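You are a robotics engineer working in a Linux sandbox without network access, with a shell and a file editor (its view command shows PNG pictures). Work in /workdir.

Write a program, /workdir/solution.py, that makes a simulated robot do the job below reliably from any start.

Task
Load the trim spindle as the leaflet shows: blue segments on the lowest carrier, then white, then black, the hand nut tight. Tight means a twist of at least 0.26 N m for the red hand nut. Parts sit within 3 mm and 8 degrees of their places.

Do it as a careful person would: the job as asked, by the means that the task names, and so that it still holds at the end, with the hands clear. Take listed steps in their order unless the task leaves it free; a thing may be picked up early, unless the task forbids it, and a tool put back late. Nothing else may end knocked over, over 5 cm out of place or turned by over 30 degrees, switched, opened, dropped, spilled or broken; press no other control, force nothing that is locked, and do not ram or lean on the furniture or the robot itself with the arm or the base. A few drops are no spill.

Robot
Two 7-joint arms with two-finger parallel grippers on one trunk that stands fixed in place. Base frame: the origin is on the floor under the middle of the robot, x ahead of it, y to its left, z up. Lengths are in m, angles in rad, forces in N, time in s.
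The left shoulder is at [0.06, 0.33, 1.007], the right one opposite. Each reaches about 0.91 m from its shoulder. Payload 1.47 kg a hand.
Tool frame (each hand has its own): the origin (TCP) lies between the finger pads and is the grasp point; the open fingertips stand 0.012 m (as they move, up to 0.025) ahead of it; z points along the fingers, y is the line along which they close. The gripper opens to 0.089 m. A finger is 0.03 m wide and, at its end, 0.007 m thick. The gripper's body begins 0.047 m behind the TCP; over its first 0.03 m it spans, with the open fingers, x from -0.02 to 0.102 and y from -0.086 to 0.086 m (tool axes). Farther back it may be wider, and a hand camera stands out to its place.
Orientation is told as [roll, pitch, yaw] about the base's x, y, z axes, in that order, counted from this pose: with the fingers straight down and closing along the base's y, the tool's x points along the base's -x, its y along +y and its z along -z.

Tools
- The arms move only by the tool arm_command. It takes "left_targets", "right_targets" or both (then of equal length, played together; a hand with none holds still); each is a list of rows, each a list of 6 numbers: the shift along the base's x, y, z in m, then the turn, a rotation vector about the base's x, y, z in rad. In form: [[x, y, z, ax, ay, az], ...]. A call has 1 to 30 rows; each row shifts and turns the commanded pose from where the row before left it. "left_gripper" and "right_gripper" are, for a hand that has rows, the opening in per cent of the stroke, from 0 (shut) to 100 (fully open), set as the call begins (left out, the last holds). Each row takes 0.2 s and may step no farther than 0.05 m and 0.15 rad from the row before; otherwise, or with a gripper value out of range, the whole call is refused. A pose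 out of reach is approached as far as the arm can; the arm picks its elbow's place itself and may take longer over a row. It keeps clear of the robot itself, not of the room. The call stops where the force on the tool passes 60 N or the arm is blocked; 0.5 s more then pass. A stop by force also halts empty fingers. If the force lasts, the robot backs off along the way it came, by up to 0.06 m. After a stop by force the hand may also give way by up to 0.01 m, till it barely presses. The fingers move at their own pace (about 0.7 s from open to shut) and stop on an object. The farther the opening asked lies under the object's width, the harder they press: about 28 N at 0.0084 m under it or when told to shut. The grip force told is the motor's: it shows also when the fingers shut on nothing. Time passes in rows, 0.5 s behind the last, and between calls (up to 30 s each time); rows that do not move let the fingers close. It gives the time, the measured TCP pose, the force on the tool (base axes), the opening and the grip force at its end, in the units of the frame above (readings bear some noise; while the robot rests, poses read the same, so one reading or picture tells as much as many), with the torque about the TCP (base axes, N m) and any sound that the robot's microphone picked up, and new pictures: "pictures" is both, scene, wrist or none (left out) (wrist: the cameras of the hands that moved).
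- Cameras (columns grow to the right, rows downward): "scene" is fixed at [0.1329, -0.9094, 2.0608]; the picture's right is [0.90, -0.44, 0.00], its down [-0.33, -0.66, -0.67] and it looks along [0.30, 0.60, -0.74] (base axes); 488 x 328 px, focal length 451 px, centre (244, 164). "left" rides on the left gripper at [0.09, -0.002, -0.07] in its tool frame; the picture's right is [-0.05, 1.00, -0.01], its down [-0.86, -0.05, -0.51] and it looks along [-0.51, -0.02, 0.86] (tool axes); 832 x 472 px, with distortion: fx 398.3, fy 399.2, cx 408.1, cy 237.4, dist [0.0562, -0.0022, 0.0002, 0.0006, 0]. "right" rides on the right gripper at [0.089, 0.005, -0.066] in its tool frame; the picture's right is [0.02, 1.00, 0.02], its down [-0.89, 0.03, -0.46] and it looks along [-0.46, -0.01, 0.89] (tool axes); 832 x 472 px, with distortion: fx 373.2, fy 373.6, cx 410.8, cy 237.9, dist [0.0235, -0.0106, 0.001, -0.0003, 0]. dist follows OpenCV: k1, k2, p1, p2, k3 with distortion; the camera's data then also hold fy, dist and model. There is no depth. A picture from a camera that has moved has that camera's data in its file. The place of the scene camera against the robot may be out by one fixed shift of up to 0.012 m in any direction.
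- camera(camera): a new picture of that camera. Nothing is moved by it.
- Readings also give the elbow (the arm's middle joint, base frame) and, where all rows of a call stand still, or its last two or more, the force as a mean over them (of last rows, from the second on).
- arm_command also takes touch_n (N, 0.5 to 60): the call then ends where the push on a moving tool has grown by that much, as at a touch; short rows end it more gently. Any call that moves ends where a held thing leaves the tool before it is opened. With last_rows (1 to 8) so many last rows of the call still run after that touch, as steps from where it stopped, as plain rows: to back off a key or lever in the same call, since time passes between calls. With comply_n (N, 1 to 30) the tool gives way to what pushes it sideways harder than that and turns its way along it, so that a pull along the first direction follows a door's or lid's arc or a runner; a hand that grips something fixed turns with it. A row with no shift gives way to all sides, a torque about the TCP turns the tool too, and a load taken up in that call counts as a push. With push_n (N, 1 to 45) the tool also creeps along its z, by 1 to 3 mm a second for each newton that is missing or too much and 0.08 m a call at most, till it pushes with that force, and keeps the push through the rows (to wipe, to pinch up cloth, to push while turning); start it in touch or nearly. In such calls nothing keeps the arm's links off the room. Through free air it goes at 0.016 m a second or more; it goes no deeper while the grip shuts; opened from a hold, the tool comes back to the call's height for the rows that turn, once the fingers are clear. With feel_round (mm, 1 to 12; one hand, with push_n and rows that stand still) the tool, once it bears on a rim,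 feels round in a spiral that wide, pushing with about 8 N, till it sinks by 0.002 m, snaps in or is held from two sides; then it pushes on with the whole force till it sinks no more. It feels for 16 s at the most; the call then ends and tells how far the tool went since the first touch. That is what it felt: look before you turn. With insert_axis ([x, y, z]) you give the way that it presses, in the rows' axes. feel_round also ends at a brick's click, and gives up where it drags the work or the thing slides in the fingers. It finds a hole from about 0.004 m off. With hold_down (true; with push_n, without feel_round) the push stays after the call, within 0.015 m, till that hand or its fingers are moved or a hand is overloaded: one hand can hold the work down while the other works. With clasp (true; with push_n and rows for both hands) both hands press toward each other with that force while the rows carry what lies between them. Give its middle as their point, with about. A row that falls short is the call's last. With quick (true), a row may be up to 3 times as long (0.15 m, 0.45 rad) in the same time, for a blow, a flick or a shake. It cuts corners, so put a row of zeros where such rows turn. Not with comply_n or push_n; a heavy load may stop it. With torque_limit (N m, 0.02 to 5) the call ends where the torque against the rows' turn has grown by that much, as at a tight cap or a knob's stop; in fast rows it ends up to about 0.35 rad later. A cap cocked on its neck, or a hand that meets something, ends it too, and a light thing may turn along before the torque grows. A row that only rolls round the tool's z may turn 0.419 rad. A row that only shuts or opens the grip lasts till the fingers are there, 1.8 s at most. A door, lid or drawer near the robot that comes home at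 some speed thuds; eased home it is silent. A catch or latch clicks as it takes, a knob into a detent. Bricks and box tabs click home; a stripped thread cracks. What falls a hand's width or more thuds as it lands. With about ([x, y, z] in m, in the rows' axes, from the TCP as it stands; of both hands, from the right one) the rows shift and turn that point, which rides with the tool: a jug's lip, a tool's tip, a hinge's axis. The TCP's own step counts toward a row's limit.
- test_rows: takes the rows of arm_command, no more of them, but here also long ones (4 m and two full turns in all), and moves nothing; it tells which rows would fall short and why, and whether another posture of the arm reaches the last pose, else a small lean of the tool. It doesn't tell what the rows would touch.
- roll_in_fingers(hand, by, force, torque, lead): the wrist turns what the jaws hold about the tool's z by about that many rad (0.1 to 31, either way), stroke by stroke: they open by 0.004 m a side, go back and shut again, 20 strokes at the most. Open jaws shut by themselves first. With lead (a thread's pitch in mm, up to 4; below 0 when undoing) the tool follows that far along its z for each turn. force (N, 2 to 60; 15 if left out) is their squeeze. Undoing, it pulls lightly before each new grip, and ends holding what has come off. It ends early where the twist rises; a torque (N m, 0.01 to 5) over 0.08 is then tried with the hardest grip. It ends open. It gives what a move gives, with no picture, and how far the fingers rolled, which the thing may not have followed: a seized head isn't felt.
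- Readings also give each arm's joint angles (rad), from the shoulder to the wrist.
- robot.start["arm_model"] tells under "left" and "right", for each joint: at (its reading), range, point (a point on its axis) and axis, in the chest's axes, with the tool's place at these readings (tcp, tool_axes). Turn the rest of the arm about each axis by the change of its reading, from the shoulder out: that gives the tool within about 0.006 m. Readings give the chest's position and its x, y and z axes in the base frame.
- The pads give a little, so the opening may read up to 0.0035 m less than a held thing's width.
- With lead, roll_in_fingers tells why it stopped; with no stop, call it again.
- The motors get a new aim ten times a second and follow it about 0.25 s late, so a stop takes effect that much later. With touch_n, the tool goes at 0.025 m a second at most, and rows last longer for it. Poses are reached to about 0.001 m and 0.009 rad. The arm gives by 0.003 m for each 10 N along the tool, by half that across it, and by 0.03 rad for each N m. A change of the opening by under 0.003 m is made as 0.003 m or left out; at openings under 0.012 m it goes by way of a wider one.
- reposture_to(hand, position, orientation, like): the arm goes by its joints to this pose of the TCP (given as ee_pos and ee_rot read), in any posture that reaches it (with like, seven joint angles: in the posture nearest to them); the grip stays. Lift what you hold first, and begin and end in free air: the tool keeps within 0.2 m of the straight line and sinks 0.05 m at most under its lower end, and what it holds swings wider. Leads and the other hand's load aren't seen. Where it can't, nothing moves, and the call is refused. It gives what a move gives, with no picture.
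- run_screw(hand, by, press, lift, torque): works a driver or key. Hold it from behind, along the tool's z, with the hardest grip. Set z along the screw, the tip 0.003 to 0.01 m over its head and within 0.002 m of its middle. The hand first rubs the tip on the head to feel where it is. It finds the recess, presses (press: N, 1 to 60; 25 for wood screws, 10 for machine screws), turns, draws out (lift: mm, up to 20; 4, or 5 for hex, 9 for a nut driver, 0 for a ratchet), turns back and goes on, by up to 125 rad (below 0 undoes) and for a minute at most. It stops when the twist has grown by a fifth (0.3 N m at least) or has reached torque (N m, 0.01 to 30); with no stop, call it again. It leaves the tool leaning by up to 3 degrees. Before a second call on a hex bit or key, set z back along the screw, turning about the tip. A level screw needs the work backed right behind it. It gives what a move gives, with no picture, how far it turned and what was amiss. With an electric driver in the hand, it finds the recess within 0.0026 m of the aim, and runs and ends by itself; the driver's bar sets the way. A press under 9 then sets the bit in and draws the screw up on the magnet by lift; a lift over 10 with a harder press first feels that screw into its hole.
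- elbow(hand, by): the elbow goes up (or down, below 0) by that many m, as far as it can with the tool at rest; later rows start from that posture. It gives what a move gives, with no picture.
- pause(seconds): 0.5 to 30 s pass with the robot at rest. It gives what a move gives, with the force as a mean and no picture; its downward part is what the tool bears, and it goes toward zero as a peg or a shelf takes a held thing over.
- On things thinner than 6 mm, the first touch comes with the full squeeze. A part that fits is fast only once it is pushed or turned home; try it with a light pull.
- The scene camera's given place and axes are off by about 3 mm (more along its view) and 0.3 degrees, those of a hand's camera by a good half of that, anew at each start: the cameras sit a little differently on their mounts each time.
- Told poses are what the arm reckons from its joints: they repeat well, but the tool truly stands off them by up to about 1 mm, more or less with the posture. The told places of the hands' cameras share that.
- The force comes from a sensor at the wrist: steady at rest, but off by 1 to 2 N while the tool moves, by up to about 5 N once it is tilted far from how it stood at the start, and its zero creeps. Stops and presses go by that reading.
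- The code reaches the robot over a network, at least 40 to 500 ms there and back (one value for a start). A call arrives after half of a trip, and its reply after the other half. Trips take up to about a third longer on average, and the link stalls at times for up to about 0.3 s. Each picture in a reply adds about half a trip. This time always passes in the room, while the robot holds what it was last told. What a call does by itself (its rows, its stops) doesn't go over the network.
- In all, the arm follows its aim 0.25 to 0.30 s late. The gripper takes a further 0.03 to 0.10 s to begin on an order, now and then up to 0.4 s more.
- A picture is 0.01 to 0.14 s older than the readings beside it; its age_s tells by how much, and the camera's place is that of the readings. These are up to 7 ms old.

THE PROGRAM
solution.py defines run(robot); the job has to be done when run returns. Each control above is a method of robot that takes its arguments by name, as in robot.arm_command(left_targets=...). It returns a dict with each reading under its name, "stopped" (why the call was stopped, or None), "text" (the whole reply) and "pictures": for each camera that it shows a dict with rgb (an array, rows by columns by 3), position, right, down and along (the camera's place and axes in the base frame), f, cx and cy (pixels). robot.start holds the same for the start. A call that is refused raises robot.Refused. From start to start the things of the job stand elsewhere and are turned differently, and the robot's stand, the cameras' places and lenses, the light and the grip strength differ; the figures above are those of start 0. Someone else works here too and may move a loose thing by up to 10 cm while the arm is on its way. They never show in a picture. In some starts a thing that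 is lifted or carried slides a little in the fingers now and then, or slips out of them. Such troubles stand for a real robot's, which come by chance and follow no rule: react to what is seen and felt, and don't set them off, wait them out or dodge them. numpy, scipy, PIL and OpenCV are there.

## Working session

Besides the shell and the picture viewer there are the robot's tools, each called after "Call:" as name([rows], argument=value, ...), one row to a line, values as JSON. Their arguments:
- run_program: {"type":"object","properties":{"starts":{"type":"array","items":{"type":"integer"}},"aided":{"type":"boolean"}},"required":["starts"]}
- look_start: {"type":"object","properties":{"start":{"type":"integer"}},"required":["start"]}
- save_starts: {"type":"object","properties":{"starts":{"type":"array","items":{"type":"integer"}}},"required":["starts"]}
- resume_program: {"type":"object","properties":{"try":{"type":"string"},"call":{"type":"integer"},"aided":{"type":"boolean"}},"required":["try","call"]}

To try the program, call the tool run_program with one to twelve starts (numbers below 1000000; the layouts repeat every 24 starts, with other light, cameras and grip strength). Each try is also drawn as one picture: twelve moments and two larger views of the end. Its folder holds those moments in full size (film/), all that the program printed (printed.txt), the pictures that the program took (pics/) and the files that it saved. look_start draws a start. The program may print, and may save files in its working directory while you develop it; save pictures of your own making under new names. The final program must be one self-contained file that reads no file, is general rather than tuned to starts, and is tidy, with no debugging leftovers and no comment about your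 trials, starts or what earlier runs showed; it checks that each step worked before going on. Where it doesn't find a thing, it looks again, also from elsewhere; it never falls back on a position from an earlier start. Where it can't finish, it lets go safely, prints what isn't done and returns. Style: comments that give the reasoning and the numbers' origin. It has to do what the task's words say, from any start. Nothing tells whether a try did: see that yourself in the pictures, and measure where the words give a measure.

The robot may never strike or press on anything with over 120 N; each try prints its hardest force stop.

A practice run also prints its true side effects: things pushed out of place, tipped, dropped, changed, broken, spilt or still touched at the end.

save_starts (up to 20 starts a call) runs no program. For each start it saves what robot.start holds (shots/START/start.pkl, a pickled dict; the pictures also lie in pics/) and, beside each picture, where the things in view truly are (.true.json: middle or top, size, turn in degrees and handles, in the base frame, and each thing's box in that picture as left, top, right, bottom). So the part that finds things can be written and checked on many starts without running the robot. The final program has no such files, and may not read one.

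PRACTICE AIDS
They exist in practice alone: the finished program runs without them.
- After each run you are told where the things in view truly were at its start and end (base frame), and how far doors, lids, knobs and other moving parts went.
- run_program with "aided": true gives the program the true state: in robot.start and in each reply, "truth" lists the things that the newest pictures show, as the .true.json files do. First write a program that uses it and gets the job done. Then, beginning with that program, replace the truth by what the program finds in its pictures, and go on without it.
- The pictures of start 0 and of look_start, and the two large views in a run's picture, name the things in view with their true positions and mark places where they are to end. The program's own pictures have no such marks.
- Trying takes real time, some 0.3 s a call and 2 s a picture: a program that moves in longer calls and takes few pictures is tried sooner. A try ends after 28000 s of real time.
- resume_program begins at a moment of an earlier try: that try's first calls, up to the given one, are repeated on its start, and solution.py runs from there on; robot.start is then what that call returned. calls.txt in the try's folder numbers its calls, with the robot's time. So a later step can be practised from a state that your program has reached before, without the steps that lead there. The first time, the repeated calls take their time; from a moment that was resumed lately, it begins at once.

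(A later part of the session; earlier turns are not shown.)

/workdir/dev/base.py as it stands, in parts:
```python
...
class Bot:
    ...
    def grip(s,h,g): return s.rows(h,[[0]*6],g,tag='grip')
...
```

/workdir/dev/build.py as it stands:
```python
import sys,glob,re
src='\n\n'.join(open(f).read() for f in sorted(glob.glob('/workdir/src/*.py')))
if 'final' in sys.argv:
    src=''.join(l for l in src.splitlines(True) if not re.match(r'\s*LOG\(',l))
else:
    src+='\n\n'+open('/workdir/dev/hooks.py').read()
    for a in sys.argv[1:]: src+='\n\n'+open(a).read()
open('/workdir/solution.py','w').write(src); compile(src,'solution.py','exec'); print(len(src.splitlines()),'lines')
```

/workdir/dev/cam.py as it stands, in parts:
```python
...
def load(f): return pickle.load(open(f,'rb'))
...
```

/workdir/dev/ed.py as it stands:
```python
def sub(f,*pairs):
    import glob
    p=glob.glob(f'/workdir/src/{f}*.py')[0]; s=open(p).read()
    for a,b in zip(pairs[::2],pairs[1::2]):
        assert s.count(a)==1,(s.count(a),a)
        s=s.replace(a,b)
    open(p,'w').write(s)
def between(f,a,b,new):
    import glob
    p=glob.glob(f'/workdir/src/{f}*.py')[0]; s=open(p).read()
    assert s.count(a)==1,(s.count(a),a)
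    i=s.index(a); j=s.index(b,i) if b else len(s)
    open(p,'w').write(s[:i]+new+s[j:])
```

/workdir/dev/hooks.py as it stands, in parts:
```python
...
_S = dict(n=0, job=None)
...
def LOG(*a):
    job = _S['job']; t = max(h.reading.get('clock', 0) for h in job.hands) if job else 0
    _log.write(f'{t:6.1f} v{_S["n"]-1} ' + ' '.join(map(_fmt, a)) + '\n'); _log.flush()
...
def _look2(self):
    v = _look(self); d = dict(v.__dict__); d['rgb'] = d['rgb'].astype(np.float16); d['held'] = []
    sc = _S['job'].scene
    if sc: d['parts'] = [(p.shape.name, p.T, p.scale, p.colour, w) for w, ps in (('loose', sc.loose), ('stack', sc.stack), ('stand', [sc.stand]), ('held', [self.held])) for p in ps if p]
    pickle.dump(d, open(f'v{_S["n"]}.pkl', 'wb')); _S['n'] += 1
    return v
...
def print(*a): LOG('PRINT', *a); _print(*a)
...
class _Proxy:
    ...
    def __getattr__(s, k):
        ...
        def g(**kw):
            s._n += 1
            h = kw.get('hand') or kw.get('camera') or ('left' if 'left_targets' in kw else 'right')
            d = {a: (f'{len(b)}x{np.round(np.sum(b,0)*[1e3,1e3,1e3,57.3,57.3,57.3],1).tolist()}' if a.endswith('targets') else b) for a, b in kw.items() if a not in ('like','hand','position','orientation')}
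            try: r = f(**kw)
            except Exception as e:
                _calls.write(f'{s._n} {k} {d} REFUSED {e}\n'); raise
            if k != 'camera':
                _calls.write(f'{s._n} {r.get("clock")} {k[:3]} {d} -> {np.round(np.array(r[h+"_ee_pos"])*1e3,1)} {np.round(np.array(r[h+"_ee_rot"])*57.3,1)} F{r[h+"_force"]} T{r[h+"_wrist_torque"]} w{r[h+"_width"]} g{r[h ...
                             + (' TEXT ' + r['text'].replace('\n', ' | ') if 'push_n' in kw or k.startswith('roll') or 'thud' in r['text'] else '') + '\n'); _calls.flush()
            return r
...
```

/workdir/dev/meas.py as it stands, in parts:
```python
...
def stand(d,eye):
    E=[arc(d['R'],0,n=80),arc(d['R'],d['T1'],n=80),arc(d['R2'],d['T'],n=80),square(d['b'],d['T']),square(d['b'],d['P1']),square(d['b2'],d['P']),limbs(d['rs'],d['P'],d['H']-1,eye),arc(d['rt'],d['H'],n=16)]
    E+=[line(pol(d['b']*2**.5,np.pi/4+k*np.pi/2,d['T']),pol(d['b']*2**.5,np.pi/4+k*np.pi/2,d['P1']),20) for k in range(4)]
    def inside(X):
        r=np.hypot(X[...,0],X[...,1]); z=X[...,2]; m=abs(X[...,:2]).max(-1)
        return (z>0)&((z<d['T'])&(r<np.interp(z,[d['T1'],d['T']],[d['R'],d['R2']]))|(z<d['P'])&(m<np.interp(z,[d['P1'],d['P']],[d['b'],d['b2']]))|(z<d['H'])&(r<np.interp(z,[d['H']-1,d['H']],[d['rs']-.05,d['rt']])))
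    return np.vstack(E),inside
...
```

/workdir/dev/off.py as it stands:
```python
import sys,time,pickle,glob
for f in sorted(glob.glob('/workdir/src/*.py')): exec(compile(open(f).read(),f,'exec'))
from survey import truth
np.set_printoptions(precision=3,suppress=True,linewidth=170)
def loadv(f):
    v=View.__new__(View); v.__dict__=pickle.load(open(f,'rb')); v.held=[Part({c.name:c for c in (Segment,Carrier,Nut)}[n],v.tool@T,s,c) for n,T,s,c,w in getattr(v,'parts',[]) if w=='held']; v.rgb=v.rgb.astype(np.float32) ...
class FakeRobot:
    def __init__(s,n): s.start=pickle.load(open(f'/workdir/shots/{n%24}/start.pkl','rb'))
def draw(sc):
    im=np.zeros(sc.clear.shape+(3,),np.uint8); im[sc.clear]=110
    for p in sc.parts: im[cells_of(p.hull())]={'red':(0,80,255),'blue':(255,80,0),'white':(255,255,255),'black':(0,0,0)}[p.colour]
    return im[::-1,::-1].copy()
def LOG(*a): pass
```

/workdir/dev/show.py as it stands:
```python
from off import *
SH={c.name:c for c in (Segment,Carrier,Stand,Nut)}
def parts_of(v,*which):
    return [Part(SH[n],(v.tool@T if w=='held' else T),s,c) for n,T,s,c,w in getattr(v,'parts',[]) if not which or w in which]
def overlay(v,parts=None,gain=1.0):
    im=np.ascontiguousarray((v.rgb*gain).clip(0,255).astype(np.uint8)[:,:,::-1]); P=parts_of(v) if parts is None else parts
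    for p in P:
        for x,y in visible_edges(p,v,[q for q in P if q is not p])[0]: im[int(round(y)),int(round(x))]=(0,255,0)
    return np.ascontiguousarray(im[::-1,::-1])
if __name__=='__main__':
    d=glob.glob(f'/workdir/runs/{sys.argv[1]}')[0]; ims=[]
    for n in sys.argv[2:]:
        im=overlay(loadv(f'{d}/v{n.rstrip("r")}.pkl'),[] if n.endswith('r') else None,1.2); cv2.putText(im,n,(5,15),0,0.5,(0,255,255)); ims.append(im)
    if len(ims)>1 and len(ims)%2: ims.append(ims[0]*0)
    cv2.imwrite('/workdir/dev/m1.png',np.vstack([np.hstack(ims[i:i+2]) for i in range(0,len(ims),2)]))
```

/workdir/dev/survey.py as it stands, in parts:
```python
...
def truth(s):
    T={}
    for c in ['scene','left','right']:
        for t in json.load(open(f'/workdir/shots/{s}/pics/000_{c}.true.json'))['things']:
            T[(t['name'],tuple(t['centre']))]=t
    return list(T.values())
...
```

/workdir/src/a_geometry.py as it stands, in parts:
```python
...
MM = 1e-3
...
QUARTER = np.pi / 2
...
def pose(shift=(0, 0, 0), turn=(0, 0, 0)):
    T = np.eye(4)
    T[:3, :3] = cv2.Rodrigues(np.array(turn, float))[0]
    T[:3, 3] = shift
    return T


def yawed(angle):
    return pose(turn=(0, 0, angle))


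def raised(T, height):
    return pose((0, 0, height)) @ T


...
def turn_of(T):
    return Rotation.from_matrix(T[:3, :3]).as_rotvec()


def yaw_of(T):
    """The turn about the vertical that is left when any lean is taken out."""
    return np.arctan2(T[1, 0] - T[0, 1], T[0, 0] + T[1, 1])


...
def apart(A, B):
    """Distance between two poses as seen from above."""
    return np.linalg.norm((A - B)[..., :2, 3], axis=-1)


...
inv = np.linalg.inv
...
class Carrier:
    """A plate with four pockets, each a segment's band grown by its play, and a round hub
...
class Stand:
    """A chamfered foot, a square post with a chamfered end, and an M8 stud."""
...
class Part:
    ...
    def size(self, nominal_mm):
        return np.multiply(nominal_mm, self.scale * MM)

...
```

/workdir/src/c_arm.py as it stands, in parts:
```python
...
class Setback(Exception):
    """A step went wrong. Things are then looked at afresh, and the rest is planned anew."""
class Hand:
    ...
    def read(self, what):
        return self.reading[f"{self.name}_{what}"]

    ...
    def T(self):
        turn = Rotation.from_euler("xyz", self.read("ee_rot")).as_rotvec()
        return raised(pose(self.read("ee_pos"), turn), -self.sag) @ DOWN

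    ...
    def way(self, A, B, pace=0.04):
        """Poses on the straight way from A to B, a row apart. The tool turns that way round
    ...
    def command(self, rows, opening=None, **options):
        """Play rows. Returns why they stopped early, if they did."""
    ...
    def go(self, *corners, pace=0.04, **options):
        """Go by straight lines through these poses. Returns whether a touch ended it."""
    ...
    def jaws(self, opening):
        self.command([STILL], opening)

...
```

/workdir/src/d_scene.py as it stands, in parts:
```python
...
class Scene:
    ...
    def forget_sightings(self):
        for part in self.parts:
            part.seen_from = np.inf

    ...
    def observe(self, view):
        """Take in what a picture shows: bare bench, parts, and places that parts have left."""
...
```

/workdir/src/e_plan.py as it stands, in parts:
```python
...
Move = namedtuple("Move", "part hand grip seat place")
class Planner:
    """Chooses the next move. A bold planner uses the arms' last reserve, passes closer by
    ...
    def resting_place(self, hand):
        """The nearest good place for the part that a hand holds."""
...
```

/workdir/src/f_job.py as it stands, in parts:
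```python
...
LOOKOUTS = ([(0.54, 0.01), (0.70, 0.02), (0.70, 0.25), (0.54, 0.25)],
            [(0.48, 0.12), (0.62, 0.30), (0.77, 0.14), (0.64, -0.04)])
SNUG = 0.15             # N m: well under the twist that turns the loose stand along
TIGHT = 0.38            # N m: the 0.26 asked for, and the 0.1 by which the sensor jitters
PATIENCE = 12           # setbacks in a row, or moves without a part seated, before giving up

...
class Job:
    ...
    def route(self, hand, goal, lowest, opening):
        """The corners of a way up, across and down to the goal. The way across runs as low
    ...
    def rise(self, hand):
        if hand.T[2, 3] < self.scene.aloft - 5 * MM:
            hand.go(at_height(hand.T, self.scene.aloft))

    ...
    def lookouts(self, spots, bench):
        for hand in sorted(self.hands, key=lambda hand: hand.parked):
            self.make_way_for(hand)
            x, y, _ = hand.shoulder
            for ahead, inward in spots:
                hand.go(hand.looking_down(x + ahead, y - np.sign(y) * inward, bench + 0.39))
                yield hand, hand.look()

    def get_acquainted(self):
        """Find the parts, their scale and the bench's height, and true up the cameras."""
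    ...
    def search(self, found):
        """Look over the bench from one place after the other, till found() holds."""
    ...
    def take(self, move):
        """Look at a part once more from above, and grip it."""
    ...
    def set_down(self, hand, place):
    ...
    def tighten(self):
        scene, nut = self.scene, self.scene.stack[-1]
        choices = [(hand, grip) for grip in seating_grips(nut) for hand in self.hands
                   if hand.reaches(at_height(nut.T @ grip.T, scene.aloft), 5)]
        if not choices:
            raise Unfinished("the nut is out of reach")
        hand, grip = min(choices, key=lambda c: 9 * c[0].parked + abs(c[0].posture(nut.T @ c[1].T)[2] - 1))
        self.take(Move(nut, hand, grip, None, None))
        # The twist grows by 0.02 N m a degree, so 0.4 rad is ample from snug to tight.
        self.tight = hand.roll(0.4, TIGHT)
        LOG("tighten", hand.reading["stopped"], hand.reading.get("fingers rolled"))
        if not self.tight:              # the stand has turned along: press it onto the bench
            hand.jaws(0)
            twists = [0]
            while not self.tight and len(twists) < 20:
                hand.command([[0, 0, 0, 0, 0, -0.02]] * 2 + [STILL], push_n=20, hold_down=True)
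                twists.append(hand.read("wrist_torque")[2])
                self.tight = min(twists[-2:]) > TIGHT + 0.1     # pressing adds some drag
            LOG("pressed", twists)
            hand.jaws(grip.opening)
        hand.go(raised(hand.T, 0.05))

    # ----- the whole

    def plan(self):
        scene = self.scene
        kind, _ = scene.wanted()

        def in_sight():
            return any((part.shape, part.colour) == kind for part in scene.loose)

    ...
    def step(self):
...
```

Call:
resume_program(try="014_start3", call=380, aided=true)

```text
start 3: the program ran to its end; ended at 969 s after 63 calls; force stops 0; side effects: none; picture: runs/019_start3/film.png
truly, at the start (base frame, m): spindle stand middle [0.733, 0.073, 0.795], turned -107.0 degrees; trim carrier middle [0.607, 0.204, 0.748], turned -100.0 degrees; blue trim segment middle [0.721, -0.312, 0.739], turned -84.0 degrees; blue trim segment middle [0.537, -0.296, 0.739], turned -78.0 degrees; blue trim segment middle [0.613, -0.301, 0.739], turned -53.0 degrees; blue trim segment middle [0.788, -0.314, 0.739], turned 117.0 degrees; trim carrier middle [0.766, 0.216, 0.748], turned -92.0 degrees; white trim segment middle [0.646, -0.048, 0.739], turned -97.0 degrees; white trim segment middle [0.558, -0.037, 0.739], turned 66.0 degrees; white trim segment middle [0.693, -0.163, 0.739], turned -62.0 degrees; white trim segment middle [0.589, -0.163, 0.739], turned 33.0 degrees; trim carrier middle [0.736, 0.373, 0.748], turned -102.0 degrees; black trim segment middle [0.531, -0.144, 0.739], turned -72.0 degrees; black trim segment middle [0.692, -0.098, 0.739], turned -67.0 degrees; black trim segment middle [0.769, -0.195, 0.739], turned -69.0 degrees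; black trim segment middle [0.744, -0.091, 0.739], turned 58.0 degrees
truly, at the end (base frame, m): spindle stand middle [0.6, 0.074, 0.795], turned -83.0 degrees; trim carrier middle [0.6, 0.074, 0.764], turned -83.0 degrees; trim carrier middle [0.601, 0.074, 0.828], turned -83.0 degrees; white trim segment middle [0.606, 0.03, 0.79], turned -174.0 degrees; trim carrier middle [0.6, 0.074, 0.796], turned -83.0 degrees; black trim segment middle [0.644, 0.079, 0.822], turned -83.0 degrees; black trim segment middle [0.607, 0.03, 0.822], turned -173.0 degrees; black trim segment middle [0.595, 0.117, 0.822], turned 7.0 degrees; black trim segment middle [0.557, 0.069, 0.822], turned 97.0 degrees; red hand nut middle [0.6, 0.074, 0.854], turned -140.0 degrees; leaflet middle [0.942, 0.055, 0.872], turned -94.0 degrees; runner block middle [0.599, -0.372, 0.743], turned -142.0 degrees; end stop middle [0.629, -0.435, 0.744], turned -75.0 degrees
(-42.0, -81.0)
2.5 -0.24 0.0374 (-39.0, -81.0)
5.3 -0.17 0.0382 (-36.0, -81.0)
8.1 -0.15 0.0382 (-33.0, -81.0)
11.1 -0.12 0.0382 (-30.0, -81.0)
13.9 -0.09 0.0382 (-28.0, -80.0)
17.1 -0.07 0.0382 (-25.0, -80.0)
20.0 -0.07 0.0382 (-23.0, -80.0)
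22.5 -0.06 0.0382 (-20.0, -80.0)
25.7 -0.05 0.0382 (-17.0, -80.0)
22.9 0.06 0.0382 (-20.0, -80.0)
20.1 0.08 0.0382 (-22.0, -80.0)
17.2 0.08 0.0382 (-25.0, -80.0)
14.4 0.1 0.0382 (-28.0, -80.0)
11.8 0.11 0.0382 (-30.0, -81.0)
8.9 0.17 0.0382 (-33.0, -81.0)
6.1 0.2 0.0382 (-35.0, -81.0)
3.4 0.24 0.0382 (-38.0, -81.0)
0.5 0.31 0.0382 (-41.0, -81.0)
-2.2 0.36 0.0382 (-44.0, -81.0)
-5.0 0.29 0.0382 (-46.0, -81.0)
-7.6 0.38 0.0382 (-49.0, -81.0)
-10.5 0.56 0.0382 (-52.0, -81.0)
-13.5 0.51 0.0374 (-54.0, -81.0)
-16.1 0.53 0.0374 (-54.0, -81.0)
-19.2 0.45 0.0374 (-54.0, -81.0)
-22.1 0.42 0.0371 (-54.0, -81.0)
-25.1 0.37 0.0367 (-55.0, -81.0)
-27.7 0.53 0.0367 (-55.0, -81.0)
-30.9 0.42 0.0364 (-57.0, -83.0)
```

```bash
cd /workdir/dev && cat > /tmp/e2.py <<'E'
from ed import *
between('f', '        # The twist grows by 0.02 N m a degree', '    # ----- the whole', '''        # The twist grows by 0.05 N m a step. If seven steps don't do it, the stand is
        # turning along, and has to be pressed onto the bench.
        twists, lowest = [0, 0, 0], hand.T[2, 3] - 5 * MM
        for press in [{}] * 7 + [{"push_n": 10, "hold_down": True}] * 7:
            hand.command([[0, 0, 0, 0, 0, -0.025]] * 2, **press)
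            twists.append(hand.read("wrist_torque")[2] - zero)
            self.tight = np.mean(twists[-3:]) > TIGHT
            if self.tight or hand.T[2, 3] < lowest:     # the pads may slide down the nut
                break
        LOG("twists", np.round(twists[3:], 2))
        hand.jaws(grip.opening)
        hand.go(raised(hand.T, 0.05))

''')
sub('f', '''        self.take(Move(nut, hand, grip, None, None))
''', '''        zero = hand.read("wrist_torque")[2]
        self.take(Move(nut, hand, grip, None, None))
''', '''TIGHT = 0.38            # N m: the 0.26 asked for, and the 0.1 by which the sensor jitters
''', '''TIGHT = 0.34            # N m: the 0.26 asked for, and the 0.08 by which readings jitter
''')
E
PYTHONPATH=. python /tmp/e2.py; cat > x_drop.py <<'E'
def _run(robot):
    job = Job(robot); job.get_acquainted(); sc = job.scene
    rng = np.random.default_rng(int(sc.stand.T[0,3]*1e5))
    ncar, nseg = rng.integers(1, 4), rng.integers(0, 4)
    st = dict(colour='blue', drop=False)
    def wanted(self):
        top = self.top
        if len(self.carriers) < ncar:
            seat = pose(top.size((0, 0, Carrier.height if self.carriers else Stand.foot)))
            return (Carrier, "red"), [seat @ yawed(yaw_of(self.stand.T) - yaw_of(top.T))]
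        if st['colour'] == 'nut':
            return (Nut, 'red'), [pose(top.size((0, 0, Carrier.height)))]
        seats = [yawed(k * QUARTER) @ pose(top.size(Carrier.pocket)) for k in range(4)]
        return (Segment, st['colour']), [seat for seat in seats if all(apart(top.T @ seat, part.T) > 0.02 for part in self.top_tier)]
    Scene.wanted = wanted
    line_up = Job.line_up
    def line_up2(self, hand, seat, height):
        if not st['drop']: return line_up(self, hand, seat, height)
        goal = raised(sc.top.T @ seat, height) @ inv(hand.held.T)
        poses = [hand.T]
        for c in self.route(hand, goal, max(hand.T[2, 3] + 0.025, goal[2, 3]), round(hand.read("width"), 3)):
            poses += hand.way(poses[-1], c, 0.03) + [c, c]
        rows = [[*(B - A)[:3, 3], *turn_of(B @ inv(A))] for A, B in zip(poses, poses[1:])]
        k = rng.integers(2, len(rows))
        hand.command(rows[:k]); part = hand.held; at = hand.T @ part.T; hand.held = None
        hand.command(rows[k:k+2], hand.read('width') + 0.006)
        self.rise(hand)
        n0 = _S['n']; views = []; truth = {}
        for i, (_, v) in zip(range(4), self.lookouts(LOOKOUTS[0], sc.bench)): views.append(v); truth.update({(t['name'], *np.round(t['centre'], 2)): t for t in _S['truth']})
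        pickle.dump(dict(n0=n0, shape=part.shape.name, colour=part.colour, at=at, truth=list(truth.values()), clear=sc.clear, footprints=sc.footprints, bench=sc.bench, scale=sc.scale), open(f'drop{n0}.pkl', 'wb'))
        sc.forget_sightings()
        for v in views: sc.observe(v)
        raise Setback('dropped')
    Job.line_up = line_up2
    drops = 0
    for _ in range(30):
        st['colour'] = rng.choice([p.colour for p in sc.loose if p.shape is Segment]) if drops < 9 else 'nut'
        st['drop'] = (rng.random() < 0.4) if len(sc.carriers) < ncar else len(sc.top_tier) >= nseg
        try: job.step()
        except Unfinished as e: print(e); break
        except Setback as e:
            if str(e) == 'dropped': drops += 1
            else:
                LOG(e)
                for h in job.hands:
                    job.rise(h)
                    if h.held: job.set_down(h, Planner(sc, job.hands, True).resting_place(h))
                if 'stand' in str(e):
                    sc.forget_sightings(); job.search(lambda: sc.stand.seen_from < 9)
        if drops >= 11: break
    print(ncar, nseg, drops)
E
python - <<'E'
s=open('/workdir/dev/hooks.py').read()
s=s.replace("            if k != 'camera':\n","            if k == 'camera': _S['truth'] = r.get('truth')\n            else:\n")
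s=s.replace("    pickle.dump(d, open(f'v","    d['truth'] = _S.get('truth')\n    pickle.dump(d, open(f'v")
open('/workdir/dev/hooks.py','w').write(s)
E
python build.py x_drop.py; df -h /workdir | tail -1; du -sh /workdir/runs
```

```text
1846 lines
/dev/vda        252G  5.6G   76G   7% /
4.2G	/workdir/runs
```

Call:
run_program(starts=[11,12,14,15,16,17], aided=true)

```text
start 11: the program ran to its end; ended at 908 s after 382 calls; force stops 0; side effects: spindle nut on the floor; picture: runs/020_start11/film.png
truly, at the start (base frame, m): spindle stand middle [0.719, 0.183, 0.803], turned -82.0 degrees; trim carrier middle [0.544, 0.257, 0.755], turned -97.0 degrees; blue trim segment middle [0.725, -0.033, 0.745], turned 61.0 degrees; blue trim segment middle [0.802, -0.093, 0.745], turned -125.0 degrees; blue trim segment middle [0.699, -0.184, 0.745], turned 132.0 degrees; blue trim segment middle [0.684, -0.092, 0.745], turned 129.0 degrees; trim carrier middle [0.704, 0.364, 0.755], turned -75.0 degrees; white trim segment middle [0.586, -0.067, 0.745], turned -86.0 degrees; white trim segment middle [0.742, 0.041, 0.745], turned -117.0 degrees; white trim segment middle [0.642, -0.207, 0.745], turned -58.0 degrees; white trim segment middle [0.532, 0.0, 0.745], turned 127.0 degrees; trim carrier middle [0.602, 0.497, 0.755], turned -59.0 degrees; black trim segment middle [0.545, -0.131, 0.745], turned -93.0 degrees; black trim segment middle [0.607, 0.053, 0.745], turned -90.0 degrees; black trim segment middle [0.663, 0.033, 0.745], turned 90.0 degrees; black trim segment middle [0.616, 0.135, 0.745], turned 117.0 degrees
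truly, at the end (base frame, m): spindle stand middle [0.641, 0.232, 0.803], turned -59.0 degrees; trim carrier middle [0.641, 0.232, 0.771], turned -148.0 degrees; blue trim segment middle [0.574, 0.263, 0.745], turned -139.0 degrees; blue trim segment middle [0.802, -0.093, 0.745], turned -125.0 degrees; blue trim segment middle [0.699, -0.184, 0.745], turned 132.0 degrees; blue trim segment middle [0.599, 0.118, 0.748], turned -144.0 degrees; trim carrier middle [0.641, 0.232, 0.804], turned -59.0 degrees; white trim segment middle [0.679, 0.256, 0.798], turned -58.0 degrees; white trim segment middle [0.696, 0.114, 0.745], turned -174.0 degrees; white trim segment middle [0.642, -0.207, 0.745], turned -58.0 degrees; white trim segment middle [0.602, 0.209, 0.798], turned 121.0 degrees; trim carrier middle [0.602, 0.497, 0.755], turned -59.0 degrees; black trim segment middle [0.624, 0.275, 0.8], turned 26.0 degrees; black trim segment middle [0.578, 0.323, 0.748], turned -71.0 degrees; black trim segment middle [0.664, 0.194, 0.798], turned -148.0 degrees; black trim segment middle [0.587, 0.355, 0.748], turned -40.0 degrees
no red nut is to be found
2 3 10

start 12: the program ran to its end; ended at 346 s after 157 calls; force stops 0; side effects: spindle nut went on too early; picture: runs/020_start12/film.png
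truly, at the start (base frame, m): spindle stand middle [0.676, 0.219, 0.795], turned -79.0 degrees; trim carrier middle [0.555, 0.33, 0.749], turned -98.0 degrees; blue trim segment middle [0.568, 0.121, 0.739], turned -69.0 degrees; blue trim segment middle [0.626, 0.061, 0.739], turned -81.0 degrees; blue trim segment middle [0.523, 0.059, 0.739], turned 64.0 degrees; blue trim segment middle [0.7, 0.041, 0.739], turned 104.0 degrees; trim carrier middle [0.706, 0.4, 0.749], turned -102.0 degrees; white trim segment middle [0.841, -0.052, 0.739], turned 97.0 degrees; white trim segment middle [0.539, -0.114, 0.739], turned 116.0 degrees; white trim segment middle [0.72, -0.159, 0.739], turned 126.0 degrees; white trim segment middle [0.652, -0.04, 0.739], turned -62.0 degrees; trim carrier middle [0.732, 0.545, 0.749], turned -35.0 degrees; black trim segment middle [0.733, 0.07, 0.739], turned 88.0 degrees; black trim segment middle [0.595, -0.166, 0.739], turned -53.0 degrees; black trim segment middle [0.754, -0.022, 0.739], turned 38.0 degrees; black trim segment middle [0.586, -0.019, 0.739], turned 93.0 degrees
truly, at the end (base frame, m): spindle stand middle [0.647, 0.236, 0.795], turned -55.0 degrees; trim carrier middle [0.647, 0.235, 0.765], turned -144.0 degrees; blue trim segment middle [0.568, 0.121, 0.739], turned -69.0 degrees; blue trim segment middle [0.626, 0.061, 0.739], turned -81.0 degrees; blue trim segment middle [0.523, 0.059, 0.739], turned 64.0 degrees; blue trim segment middle [0.7, 0.041, 0.739], turned 104.0 degrees; trim carrier middle [0.685, 0.346, 0.76], turned -81.0 degrees; white trim segment middle [0.841, -0.052, 0.739], turned 97.0 degrees; white trim segment middle [0.539, -0.114, 0.739], turned 116.0 degrees; white trim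 segment middle [0.72, -0.159, 0.739], turned 126.0 degrees; white trim segment middle [0.652, -0.04, 0.739], turned -62.0 degrees; trim carrier middle [0.647, 0.236, 0.796], turned -56.0 degrees; black trim segment middle [0.733, 0.07, 0.739], turned 88.0 degrees; black trim segment middle [0.634, -0.236, 0.739], turned -51.0 degrees; black trim segment middle [0.754, -0.022, 0.739], turned 38.0 degrees; black trim segment middle [0.586, -0.019, 0.739], turned 93.0 degrees
no red carrier is to be found
3 1 1

start 14: the program ran to its end; ended at 1058 s after 472 calls; force stops 0; side effects: none; picture: runs/020_start14/film.png
truly, at the start (base frame, m): spindle stand middle [0.609, 0.269, 0.8], turned -59.0 degrees; trim carrier middle [0.497, 0.411, 0.755], turned -63.0 degrees; blue trim segment middle [0.739, 0.138, 0.746], turned -83.0 degrees; blue trim segment middle [0.549, 0.073, 0.746], turned 71.0 degrees; blue trim segment middle [0.61, -0.043, 0.746], turned -79.0 degrees; blue trim segment middle [0.672, 0.049, 0.746], turned 84.0 degrees; trim carrier middle [0.66, 0.433, 0.755], turned -67.0 degrees; white trim segment middle [0.716, 0.265, 0.746], turned 113.0 degrees; white trim segment middle [0.515, 0.128, 0.746], turned 95.0 degrees; white trim segment middle [0.615, 0.057, 0.746], turned -110.0 degrees; white trim segment middle [0.731, 0.044, 0.746], turned 97.0 degrees; trim carrier middle [0.453, 0.581, 0.755], turned -49.0 degrees; black trim segment middle [0.784, 0.044, 0.746], turned 64.0 degrees; black trim segment middle [0.662, -0.108, 0.746], turned -99.0 degrees; black trim segment middle [0.708, -0.02, 0.746], turned -60.0 degrees; black trim segment middle [0.675, 0.184, 0.746], turned -51.0 degrees
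truly, at the end (base frame, m): spindle stand middle [0.609, 0.269, 0.8], turned -59.0 degrees; trim carrier middle [0.609, 0.27, 0.77], turned -61.0 degrees; blue trim segment middle [0.739, 0.138, 0.746], turned -83.0 degrees; blue trim segment middle [0.549, 0.073, 0.746], turned 71.0 degrees; blue trim segment middle [0.61, -0.043, 0.746], turned -79.0 degrees; blue trim segment middle [0.672, 0.049, 0.746], turned 84.0 degrees; trim carrier middle [0.609, 0.269, 0.801], turned -60.0 degrees; white trim segment middle [0.716, 0.265, 0.746], turned 113.0 degrees; white trim segment middle [0.515, 0.128, 0.746], turned 95.0 degrees; white trim segment middle [0.615, 0.057, 0.746], turned -110.0 degrees; white trim segment middle [0.731, 0.044, 0.746], turned 97.0 degrees; trim carrier middle [0.609, 0.269, 0.831], turned -59.0 degrees; black trim segment middle [0.784, 0.044, 0.746], turned 64.0 degrees; black trim segment middle [0.662, -0.108, 0.746], turned -99.0 degrees; black trim segment middle [0.708, -0.02, 0.746], turned -60.0 degrees; black trim segment middle [0.675, 0.184, 0.746], turned -51.0 degrees
no red carrier is to be found
1 3 4

start 15: the program ran to its end; ended at 959 s after 444 calls; force stops 0; side effects: segment black was dropped, not set down; picture: runs/020_start15/film.png
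truly, at the start (base frame, m): spindle stand middle [0.681, 0.165, 0.802], turned -100.0 degrees; trim carrier middle [0.572, 0.332, 0.754], turned -106.0 degrees; blue trim segment middle [0.519, 0.0, 0.745], turned -79.0 degrees; blue trim segment middle [0.789, -0.189, 0.745], turned 105.0 degrees; blue trim segment middle [0.756, 0.056, 0.745], turned 137.0 degrees; blue trim segment middle [0.783, -0.111, 0.745], turned 84.0 degrees; trim carrier middle [0.721, 0.306, 0.754], turned -94.0 degrees; white trim segment middle [0.587, -0.107, 0.745], turned -109.0 degrees; white trim segment middle [0.637, -0.064, 0.745], turned -85.0 degrees; white trim segment middle [0.584, 0.002, 0.745], turned 85.0 degrees; white trim segment middle [0.741, -0.226, 0.745], turned -98.0 degrees; trim carrier middle [0.677, 0.488, 0.754], turned -122.0 degrees; black trim segment middle [0.52, -0.15, 0.745], turned -83.0 degrees; black trim segment middle [0.646, -0.202, 0.745], turned -106.0 degrees; black trim segment middle [0.691, -0.072, 0.745], turned -87.0 degrees; black trim segment middle [0.68, 0.038, 0.745], turned -89.0 degrees
truly, at the end (base frame, m): spindle stand middle [0.624, 0.202, 0.802], turned -73.0 degrees; blue trim segment middle [0.536, 0.098, 0.745], turned -45.0 degrees; trim carrier middle [0.624, 0.202, 0.771], turned -75.0 degrees; white trim segment middle [0.552, -0.158, 0.745], turned -119.0 degrees; white trim segment middle [0.553, -0.062, 0.745], turned 97.0 degrees; white trim segment middle [0.616, 0.003, 0.745], turned 52.0 degrees; black trim segment middle [0.646, -0.202, 0.745], turned -106.0 degrees; black trim segment middle [0.561, 0.049, 0.748], turned 2.0 degrees; runner block middle [0.622, -0.296, 0.749], turned -145.0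 degrees; leaflet middle [0.92, 0.14, 0.862], turned -88.0 degrees; end stop middle [0.773, -0.291, 0.75], turned -134.0 degrees; end stop middle [0.711, -0.326, 0.75], turned -65.0 degrees
3 2 10

start 16: the program ran to its end; ended at 1163 s after 472 calls; force stops 0; side effects: segment black on the floor; segment white was dropped, not set down; picture: runs/020_start16/film.png
truly, at the start (base frame, m): spindle stand middle [0.676, 0.067, 0.797], turned -107.0 degrees; trim carrier middle [0.607, 0.226, 0.751], turned -93.0 degrees; blue trim segment middle [0.57, -0.254, 0.741], turned 64.0 degrees; blue trim segment middle [0.673, -0.271, 0.741], turned -90.0 degrees; blue trim segment middle [0.693, -0.181, 0.741], turned 82.0 degrees; blue trim segment middle [0.749, -0.081, 0.741], turned -71.0 degrees; trim carrier middle [0.768, 0.215, 0.751], turned -83.0 degrees; white trim segment middle [0.766, -0.189, 0.741], turned -97.0 degrees; white trim segment middle [0.587, -0.134, 0.741], turned -113.0 degrees; white trim segment middle [0.631, -0.052, 0.741], turned -118.0 degrees; white trim segment middle [0.519, -0.284, 0.741], turned -90.0 degrees; trim carrier middle [0.735, 0.384, 0.751], turned -89.0 degrees; black trim segment middle [0.505, -0.153, 0.741], turned -95.0 degrees; black trim segment middle [0.698, -0.062, 0.741], turned -82.0 degrees; black trim segment middle [0.565, -0.043, 0.741], turned -104.0 degrees; black trim segment middle [0.714, -0.303, 0.741], turned -82.0 degrees
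truly, at the end (base frame, m): spindle stand middle [0.599, 0.094, 0.797], turned -83.0 degrees; trim carrier middle [0.599, 0.094, 0.766], turned -85.0 degrees; blue trim segment middle [0.57, -0.254, 0.741], turned 64.0 degrees; blue trim segment middle [0.557, 0.089, 0.792], turned 96.0 degrees; blue trim segment middle [0.693, -0.181, 0.741], turned 82.0 degrees; blue trim segment middle [0.624, -0.215, 0.741], turned 44.0 degrees; trim carrier middle [0.768, 0.215, 0.751], turned -83.0 degrees; white trim segment middle [0.584, 0.023, 0.741], turned -174.0 degrees; white trim segment middle [0.642, -0.1, 0.744], turned 108.0 degrees; white trim segment middle [0.604, 0.051, 0.792], turned -174.0 degrees; white trim segment middle [0.541, -0.01, 0.745], turned -42.0 degrees; trim carrier middle [0.6, 0.094, 0.798], turned -84.0 degrees; black trim segment middle [0.228, -0.469, 0.001], turned -146.0 degrees; black trim segment middle [0.716, 0.092, 0.75], turned -93.0 degrees; black trim segment middle [0.716, 0.117, 0.744], turned -133.0 degrees; black trim segment middle [0.714, -0.303, 0.741], turned -82.0 degrees
2 2 11

start 17: the program ran to its end; ended at 687 s after 319 calls; force stops 0; side effects: spindle nut was dropped, not set down; picture: runs/020_start17/film.png
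truly, at the start (base frame, m): spindle stand middle [0.668, 0.249, 0.811], turned -79.0 degrees; trim carrier middle [0.509, 0.341, 0.763], turned -88.0 degrees; blue trim segment middle [0.698, -0.138, 0.753], turned -81.0 degrees; blue trim segment middle [0.616, 0.082, 0.753], turned -80.0 degrees; blue trim segment middle [0.649, -0.027, 0.753], turned -64.0 degrees; blue trim segment middle [0.543, -0.012, 0.753], turned 120.0 degrees; trim carrier middle [0.656, 0.409, 0.763], turned -57.0 degrees; white trim segment middle [0.577, 0.019, 0.753], turned -82.0 degrees; white trim segment middle [0.636, -0.111, 0.753], turned 86.0 degrees; white trim segment middle [0.701, 0.11, 0.753], turned -47.0 degrees; white trim segment middle [0.553, -0.104, 0.753], turned 100.0 degrees; trim carrier middle [0.492, 0.544, 0.763], turned -75.0 degrees; black trim segment middle [0.711, 0.023, 0.753], turned 66.0 degrees; black trim segment middle [0.778, 0.126, 0.753], turned -71.0 degrees; black trim segment middle [0.564, 0.111, 0.753], turned -109.0 degrees; black trim segment middle [0.757, -0.061, 0.753], turned -45.0 degrees
truly, at the end (base frame, m): spindle stand middle [0.645, 0.263, 0.811], turned -50.0 degrees; trim carrier middle [0.509, 0.341, 0.763], turned -88.0 degrees; blue trim segment middle [0.698, -0.138, 0.753], turned -81.0 degrees; blue trim segment middle [0.678, 0.294, 0.774], turned -47.0 degrees; blue trim segment middle [0.649, -0.027, 0.753], turned -64.0 degrees; blue trim segment middle [0.617, 0.232, 0.788], turned 127.0 degrees; trim carrier middle [0.645, 0.263, 0.779], turned -47.0 degrees; white trim segment middle [0.634, 0.25, 0.777], turned -53.0 degrees; white trim segment middle [0.609, 0.236, 0.775], turned 126.0 degrees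; white trim segment middle [0.701, 0.11, 0.753], turned -47.0 degrees; white trim segment middle [0.619, 0.152, 0.756], turned 134.0 degrees; trim carrier middle [0.492, 0.544, 0.763], turned -75.0 degrees; black trim segment middle [0.711, 0.023, 0.753], turned 66.0 degrees; black trim segment middle [0.626, 0.24, 0.777], turned 130.0 degrees; black trim segment middle [0.676, 0.23, 0.774], turned -137.0 degrees; black trim segment middle [0.757, -0.061, 0.753], turned -45.0 degrees
1 1 11
```

```bash
cd /workdir/dev && cat > drops.py <<'E'
from show import *
def cases(pat='020*'):
    for f in sorted(glob.glob(f'/workdir/runs/{pat}/drop*.pkl'), key=lambda f:(f.rsplit('/',1)[0], int(f.rsplit('drop',1)[1][:-4]))):
        d=pickle.load(open(f,'rb')); d['dir']=f.rsplit('/',1)[0]
        v=loadv(f"{d['dir']}/v{d['n0']}.pkl"); d['v']=v
        prev=[]
        for k in range(d['n0']-1,-1,-1):
            prev+= [t for t in pickle.load(open(f"{d['dir']}/v{k}.pkl",'rb'))['truth']] if k>d['n0']-14 or k<8 else []
        key={'segment':f"{d['colour']} trim segment",'carrier':'trim carrier','nut':'red hand nut'}[d['shape']]
        new=[t for t in d['truth'] if t['name']==key and all(np.linalg.norm(np.subtract(t['centre'],p['centre']))>0.0025 for p in prev if p['name']==key)
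             and all(np.linalg.norm((p.T[:3,3]-t['centre'])[:2])>0.008 for p in parts_of(v) if p.shape.name==d['shape'] and p.colour==d['colour'] and d['shape']=='segment')]
        d['new']=new
        yield d
if __name__=='__main__':
    out=[]
    for i,d in enumerate(cases(*sys.argv[1:])):
        st=parts_of(d['v'],'stand')[0].T[:3,3]; d.pop('v'); out.append(d)
        print(i,d['dir'][-7:],d['n0'],d['colour'],d['shape'][:3],'h',int((d['at'][2,3]-d['bench'])*1e3),'r',int(1e3*np.linalg.norm((d['at'][:3,3]-st)[:2])),'->',
          [(f"z{(t['centre'][2]-d['bench'])*1e3:.0f} tilt{t['tilt']} r{1e3*np.linalg.norm((t['centre']-st)[:2]):.0f} went{1e3*np.linalg.norm((t['centre']-d['at'][:3,3])[:2]):.0f}") for t in d['new']])
    pickle.dump(out,open('cases.pkl','wb'))
E
python drops.py
```

```text
0 start11 42 black seg h 147 r 27 -> ['z9 tilt90 r106 went85']
1 start11 47 black seg h 72 r 45 -> ['z62 tilt0 r38 went11']
2 start11 52 blue seg h 117 r 231 -> ['z6 tilt180 r243 went54']
3 start11 59 black seg h 146 r 107 -> ['z6 tilt0 r160 went54']
4 start11 66 blue seg h 116 r 246 -> ['z6 tilt180 r301 went96']
5 start11 71 blue seg h 146 r 42 -> ['z6 tilt180 r112 went92']
6 start11 78 black seg h 148 r 45 -> ['z64 tilt70 r49 went10', 'z9 tilt90 r110 went65', 'z9 tilt90 r134 went89']
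7 start11 83 blue seg h 71 r 112 -> ['z6 tilt0 r74 went40']
8 start11 90 blue seg h 145 r 149 -> ['z9 tilt90 r126 went40']
9 start11 97 red nut h 133 r 3 -> []
10 start12 25 red car h 135 r 116 -> ['z27 tilt11 r118 went3']
11 start14 17 red car h 128 r 0 -> ['z30 tilt0 r1 went2']
12 start14 24 red car h 128 r 171 -> []
13 start14 136 red car h 129 r 0 -> ['z61 tilt0 r0 went0']
14 start14 177 red car h 129 r 0 -> ['z91 tilt0 r0 went0']
15 start15 28 red car h 139 r 233 -> ['z16 tilt0 r233 went1']
16 start15 48 black seg h 150 r 24 -> ['z97 tilt127 r51 went34']
17 start15 53 white seg h 95 r 202 -> ['z7 tilt180 r199 went60']
18 start15 58 black seg h 150 r 29 -> ['z95 tilt0 r17 went13']
19 start15 65 white seg h 150 r 116 -> ['z7 tilt0 r196 went81']
20 start15 72 black seg h 150 r 119 -> ['z10 tilt90 r166 went47']
21 start15 77 white seg h 128 r 45 -> ['z99 tilt90 r35 went12']
22 start15 86 white seg h 73 r 167 -> ['z7 tilt0 r152 went41']
23 start15 91 blue seg h 119 r 46 -> ['z92 tilt0 r45 went1']
24 start15 98 red nut h 139 r 49 -> []
25 start16 47 white seg h 101 r 208 -> ['z8 tilt90 r170 went51']
26 start16 52 black seg h 57 r 265 -> ['z-735 tilt180 r675 went420']
27 start16 64 white seg h 129 r 43 -> ['z5 tilt0 r123 went81', 'z8 tilt90 r174 went186']
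28 start16 71 white seg h 128 r 176 -> ['z8 tilt90 r195 went56']
29 start16 76 black seg h 129 r 41 -> ['z8 tilt90 r110 went77']
30 start16 81 blue seg h 144 r 236 -> ['z5 tilt0 r311 went78']
31 start16 88 white seg h 85 r 109 -> ['z5 tilt180 r73 went50']
32 start16 95 black seg h 131 r 42 -> ['z14 tilt90 r117 went75', 'z8 tilt90 r119 went77']
33 start16 102 white seg h 145 r 18 -> ['z9 tilt90 r119 went102']
34 start16 109 red nut h 106 r 145 -> []
35 start16 133 red nut h 80 r 170 -> []
36 start17 26 white seg h 174 r 166 -> ['z6 tilt180 r114 went68']
37 start17 33 black seg h 160 r 14 -> ['z6 tilt0 r229 went215']
38 start17 38 blue seg h 39 r 44 -> ['z27 tilt0 r45 went1']
39 start17 43 white seg h 55 r 95 -> ['z9 tilt90 r96 went8']
40 start17 48 white seg h 40 r 44 -> ['z28 tilt8 r45 went6']
41 start17 57 white seg h 40 r 45 -> ['z41 tilt172 r47 went2']
42 start17 62 blue seg h 55 r 180 -> ['z6 tilt0 r166 went15']
43 start17 67 black seg h 39 r 45 -> ['z41 tilt5 r46 went1']
44 start17 72 blue seg h 39 r 45 -> ['z41 tilt7 r47 went2']
45 start17 79 red nut h 137 r 89 -> []
46 start17 94 red nut h 138 r 76 -> []
```

```bash
cd /workdir && for r in 010_start0 011_start0 012_start1 012_start3 013_start3 014_start1 018_start1 018_start6; do echo == $r; grep -m2 -B2 "Setback" runs/$r/log.txt | cut -c1-140; done; sed -n '/^6[0-9] /p;/^7[0-3] /p' runs/018_start8/calls_log.txt | cut -c1-220
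```

```text
== 010_start0
  97.0 v11 held carrier [0.54 0.51] [-0.2  0.3  0.5]mm [-0.2  0.1 -0.2]deg
  97.0 v11 top stand False [-0.  0.  0.]mm [0. 0. 0.]deg
  97.0 v11 PRINT Setback: the stand has been moved.
  97.0 v11 PRINT Setback: there is no room to set the carrier down.
== 011_start0
 187.8 v19 down blue segment True [ 0.1 -0.2 -1.3]mm [-0.1 -0.3 -0.1]deg
 189.9 v20 seated blue segment True [ 1.6 -0.1  2.3]mm [-0.5 -1.1  0.5]deg
 189.9 v20 PRINT Setback: the blue segment is not in its seat.
--
 289.1 v28 felt blue segment None [ 0.9  2.4 -0.2]mm [1.1 0.8 3.4]deg
 292.0 v29 seated blue segment True [ 1.4 -0.4  2.3]mm [ 0.  -1.3 -0.2]deg
 292.0 v29 PRINT Setback: the blue segment is not in its seat.
== 012_start1
  96.2 v12 down carrier stopped in row 7 (left hand): the force on the tool changed by as much as was asked; the commanded pose now lies on 
 114.7 v12 down carrier None [ -8.6   3.7 -26.2]mm [ 0.2  0.8 -0.1]deg
 117.4 v12 PRINT Setback: the left arm fell short.
--
 208.2 v32 held carrier [0.57 0.54] [ 0.1  0.2 -0.9]mm [0.  0.  0.1]deg
 208.2 v32 top stand False [-0. -0.  0.]mm [0. 0. 0.]deg
 208.2 v32 PRINT Setback: the stand has been moved.
== 012_start3
 335.8 v36 post -3.344 [np.float64(1.2)]
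 335.8 v36 seated blue segment 0.5208 [ 3.9 -2.   3.9]mm [ 0.3 -1.1 -1.8]deg
 335.8 v36 PRINT Setback: the blue segment is not in its seat.
--
 506.8 v56 held white segment [0.55 0.55] [-0.7 -0.2 -1.4]mm [-0.6  1.   0.5]deg
 506.8 v56 top carrier False [0. 0. 0.]mm [0. 0. 0.]deg
 506.8 v56 PRINT Setback: the stand has been moved.
== 013_start3
== 014_start1
 221.4 v27 held blue segment [0.62 0.63] [-1.4 -0.2 -0.6]mm [ 0.3  2.  -0.2]deg
 226.4 v27 MOVE blue segment at [0.568, -0.126] 72 left lean -9 w 64 tw 0 SEAT
 241.0 v28 PRINT Setback: the fingers have no proper hold of the blue segment.
 246.8 v29 MOVE blue segment at [0.568, -0.125] 73 left lean -9 w 64 tw 0 SEAT
 254.1 v30 PRINT Setback: the blue segment is not where it was.
== 018_start1
 200.4 v25 seated blue segment 0.7524 [-0.2 -0.1 -0. ]mm [-0.5 -2.   0.5]deg
 202.6 v25 MOVE blue segment at [0.541, -0.151] 11 left lean 0 w 64 tw 0 -> [0.568, -0.126] 71
 222.7 v26 PRINT Setback: the fingers have no proper hold of the blue segment.
== 018_start6
 493.1 v54 held white segment [0.59 0.58] [-0.4 -0.5 -0.3]mm [-0.1  0.  -0.3]deg
 498.7 v54 MOVE white segment at [0.745, -0.19] -116 right lean -9 w 64 tw 0 SEAT
 519.3 v55 PRINT Setback: the fingers have no proper hold of the white segment.
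60 154.3 arm {'left_targets': '11x[-24.1, -131.9, 25.0, 0.0, 0.0, -0.2]'} -> [600.1   1.9 792.1] [  0.4  -0.2 151.1] F[-0.5, 0.1, 0.2] T[-0.02, -0.07, 0.01] w0.0673 g27.3 
62 156.9 arm {'touch_n': 4, 'left_targets': '6x[-0.6, -0.0, -29.0, 0.2, 0.3, -0.4]'} -> [600.3   2.  766.5] [  0.4  -0.4 150.8] F[-0.2, 0.0, 0.5] T[-0.03, -0.06, -0.01] w0.0673 g27.8 stopped in row 6 (left hand): the for
63 158.1 arm {'left_gripper': 84.79729729729729, 'left_targets': '1x[0.0, 0.0, 0.0, 0.0, 0.0, 0.0]'} -> [600.3   2.  766.4] [  0.4  -0.4 150.8] F[-0.3, 0.1, 0.2] T[-0.02, -0.04, 0.0] w0.0752 g0.1 
64 159.6 arm {'left_targets': '4x[0.0, 0.0, 148.5, 0.0, 0.0, 0.0]'} -> [599.5   2.5 914.3] [  0.4  -0.4 150.8] F[-0.4, 0.2, -0.4] T[-0.02, -0.05, 0.0] w0.0752 g0.0 
65 166.1 arm {'left_gripper': 100.0, 'left_targets': '26x[100.2, 119.3, 0.6, 27.4, -13.3, -131.6]'} -> [700.  121.5 915.6] [ -0.2 -19.9  16.5] F[-0.5, 0.0, 0.1] T[0.05, -0.07, -0.05] w0.0889 g0.0 
67 169.9 arm {'left_gripper': 30.130815841697224, 'left_targets': '5x[25.9, 8.1, 0.1, 0.2, -0.1, 0.1]'} -> [725.8 130.1 915.4] [  0.1 -20.3  16.5] F[-0.5, -0.2, 0.2] T[0.08, -0.06, -0.04] w0.027 g0.0 
68 173.0 arm {'touch_n': 6, 'left_targets': '12x[0.1, -0.5, -57.2, -0.2, 0.2, -0.0]'} -> [725.6 129.6 857.5] [  0.1 -20.3  16.5] F[-0.3, 0.0, 0.3] T[0.07, -0.02, -0.03] w0.027 g0.1 
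69 174.2 arm {'left_gripper': 0.0, 'left_targets': '1x[0.0, 0.0, 0.0, 0.0, 0.0, 0.0]'} -> [726.1 130.  858.2] [ -0.3 -20.1  16.4] F[1.1, -0.4, 0.4] T[0.13, -0.05, -0.19] w0.0129 g27.8 
70 175.1 arm {'left_targets': '1x[0.0, 0.0, 2.5, 0.0, -0.0, -0.0]'} -> [726.1 130.  858.2] [ -0.3 -20.1  16.4] F[0.7, -0.6, -3.0] T[0.11, -0.16, -0.18] w0.0129 g27.5 
71 180.9 arm {'touch_n': 25, 'left_targets': '25x[-120.1, 7.4, 2.5, 0.2, 0.2, 0.2]'} -> [606.2 138.1 857.7] [  0.5 -19.5  16.6] F[2.2, 0.4, -11.2] T[0.01, 0.03, 0.0] w0.0129 g27.7 
72 181.9 arm {'left_targets': '1x[0.0, 0.0, 0.5, 0.0, -0.0, -0.0]'} -> [605.5 138.1 857.9] [  0.5 -19.3  16.6] F[0.6, 0.6, -14.6] T[-0.03, 0.12, -0.01] w0.0129 g28.1 
73 184.0 arm {'left_gripper': 30.130815841697224, 'left_targets': '1x[0.0, 0.0, 0.0, 0.0, 0.0, 0.0]'} -> [605.7 137.9 858.4] [  0.4 -19.4  16.6] F[-0.3, -0.2, 0.2] T[0.08, -0.02, -0.03] w0.0262 g0.1 
```

```bash
cd /workdir && cut -c1-150 runs/010_start0/log.txt | head -12; sed -n '/^7[4-8] /p' runs/018_start8/calls_log.txt | cut -c1-220; cd dev; python show.py 010_start0 9 10 11 && python -c "
import cv2; a=cv2.imread('m1.png'); cv2.imwrite('m1.png',cv2.resize(a,None,fx=.6,fy=.6,interpolation=cv2.INTER_AREA))"
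```

```text
  44.9 v7 tri 0.7351 0.9842 []
  56.7 v7 felt 0.7357 0.9832
  56.7 v7 MOVE stand at [0.674, 0.232] -17 left lean 0 w 12 tw 0 -> [0.656, 0.25] -42
  83.1 v9 MOVE carrier at [0.689, 0.381] 21 left lean 0 w 29 tw 0 SEAT
  97.0 v11 held carrier [0.54 0.51] [-0.2  0.3  0.5]mm [-0.2  0.1 -0.2]deg
  97.0 v11 top stand False [-0.  0.  0.]mm [0. 0. 0.]deg
  97.0 v11 PRINT Setback: the stand has been moved.
  97.0 v11 PRINT Setback: there is no room to set the carrier down.
  97.0 v11 PRINT Setback: there is no room to set the carrier down.
  97.0 v11 PRINT Setback: there is no room to set the carrier down.
  97.0 v11 PRINT Setback: there is no room to set the carrier down.
  97.0 v11 PRINT Setback: there is no room to set the carrier down.
74 185.2 arm {'left_targets': '2x[0.0, 0.0, 56.5, 0.0, -0.0, 0.0]'} -> [605.3 137.2 920.5] [  0.1 -19.7  16.7] F[0.1, -0.3, 0.1] T[0.1, 0.01, -0.02] w0.0262 g0.0 
75 186.1 arm {'left_targets': '1x[0.4, 0.7, -5.6, 0.2, 0.3, -0.0]'} -> [606.2 138.5 914.4] [  0.2 -19.7  16.7] F[-0.4, -0.2, 0.3] T[0.08, -0.04, -0.04] w0.0262 g0.0 
76 190.6 arm {'left_gripper': 100.0, 'left_targets': '15x[-9.8, -17.2, 0.5, -13.2, 16.5, 44.4]'} -> [596.6 121.4 915. ] [ 0.4  0.  61.9] F[-0.4, -0.1, 0.1] T[0.01, -0.06, 0.0] w0.0889 g0.0 
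78 195.6 arm {'left_targets': '19x[-39.5, 198.8, 110.4, -30.1, -30.5, 112.8]'} -> [ 556.6  320.8 1025.6] [   0.    29.9 -179.8] F[-0.6, -0.2, 0.1] T[0.11, -0.05, -0.07] w0.0889 g0.0 
```

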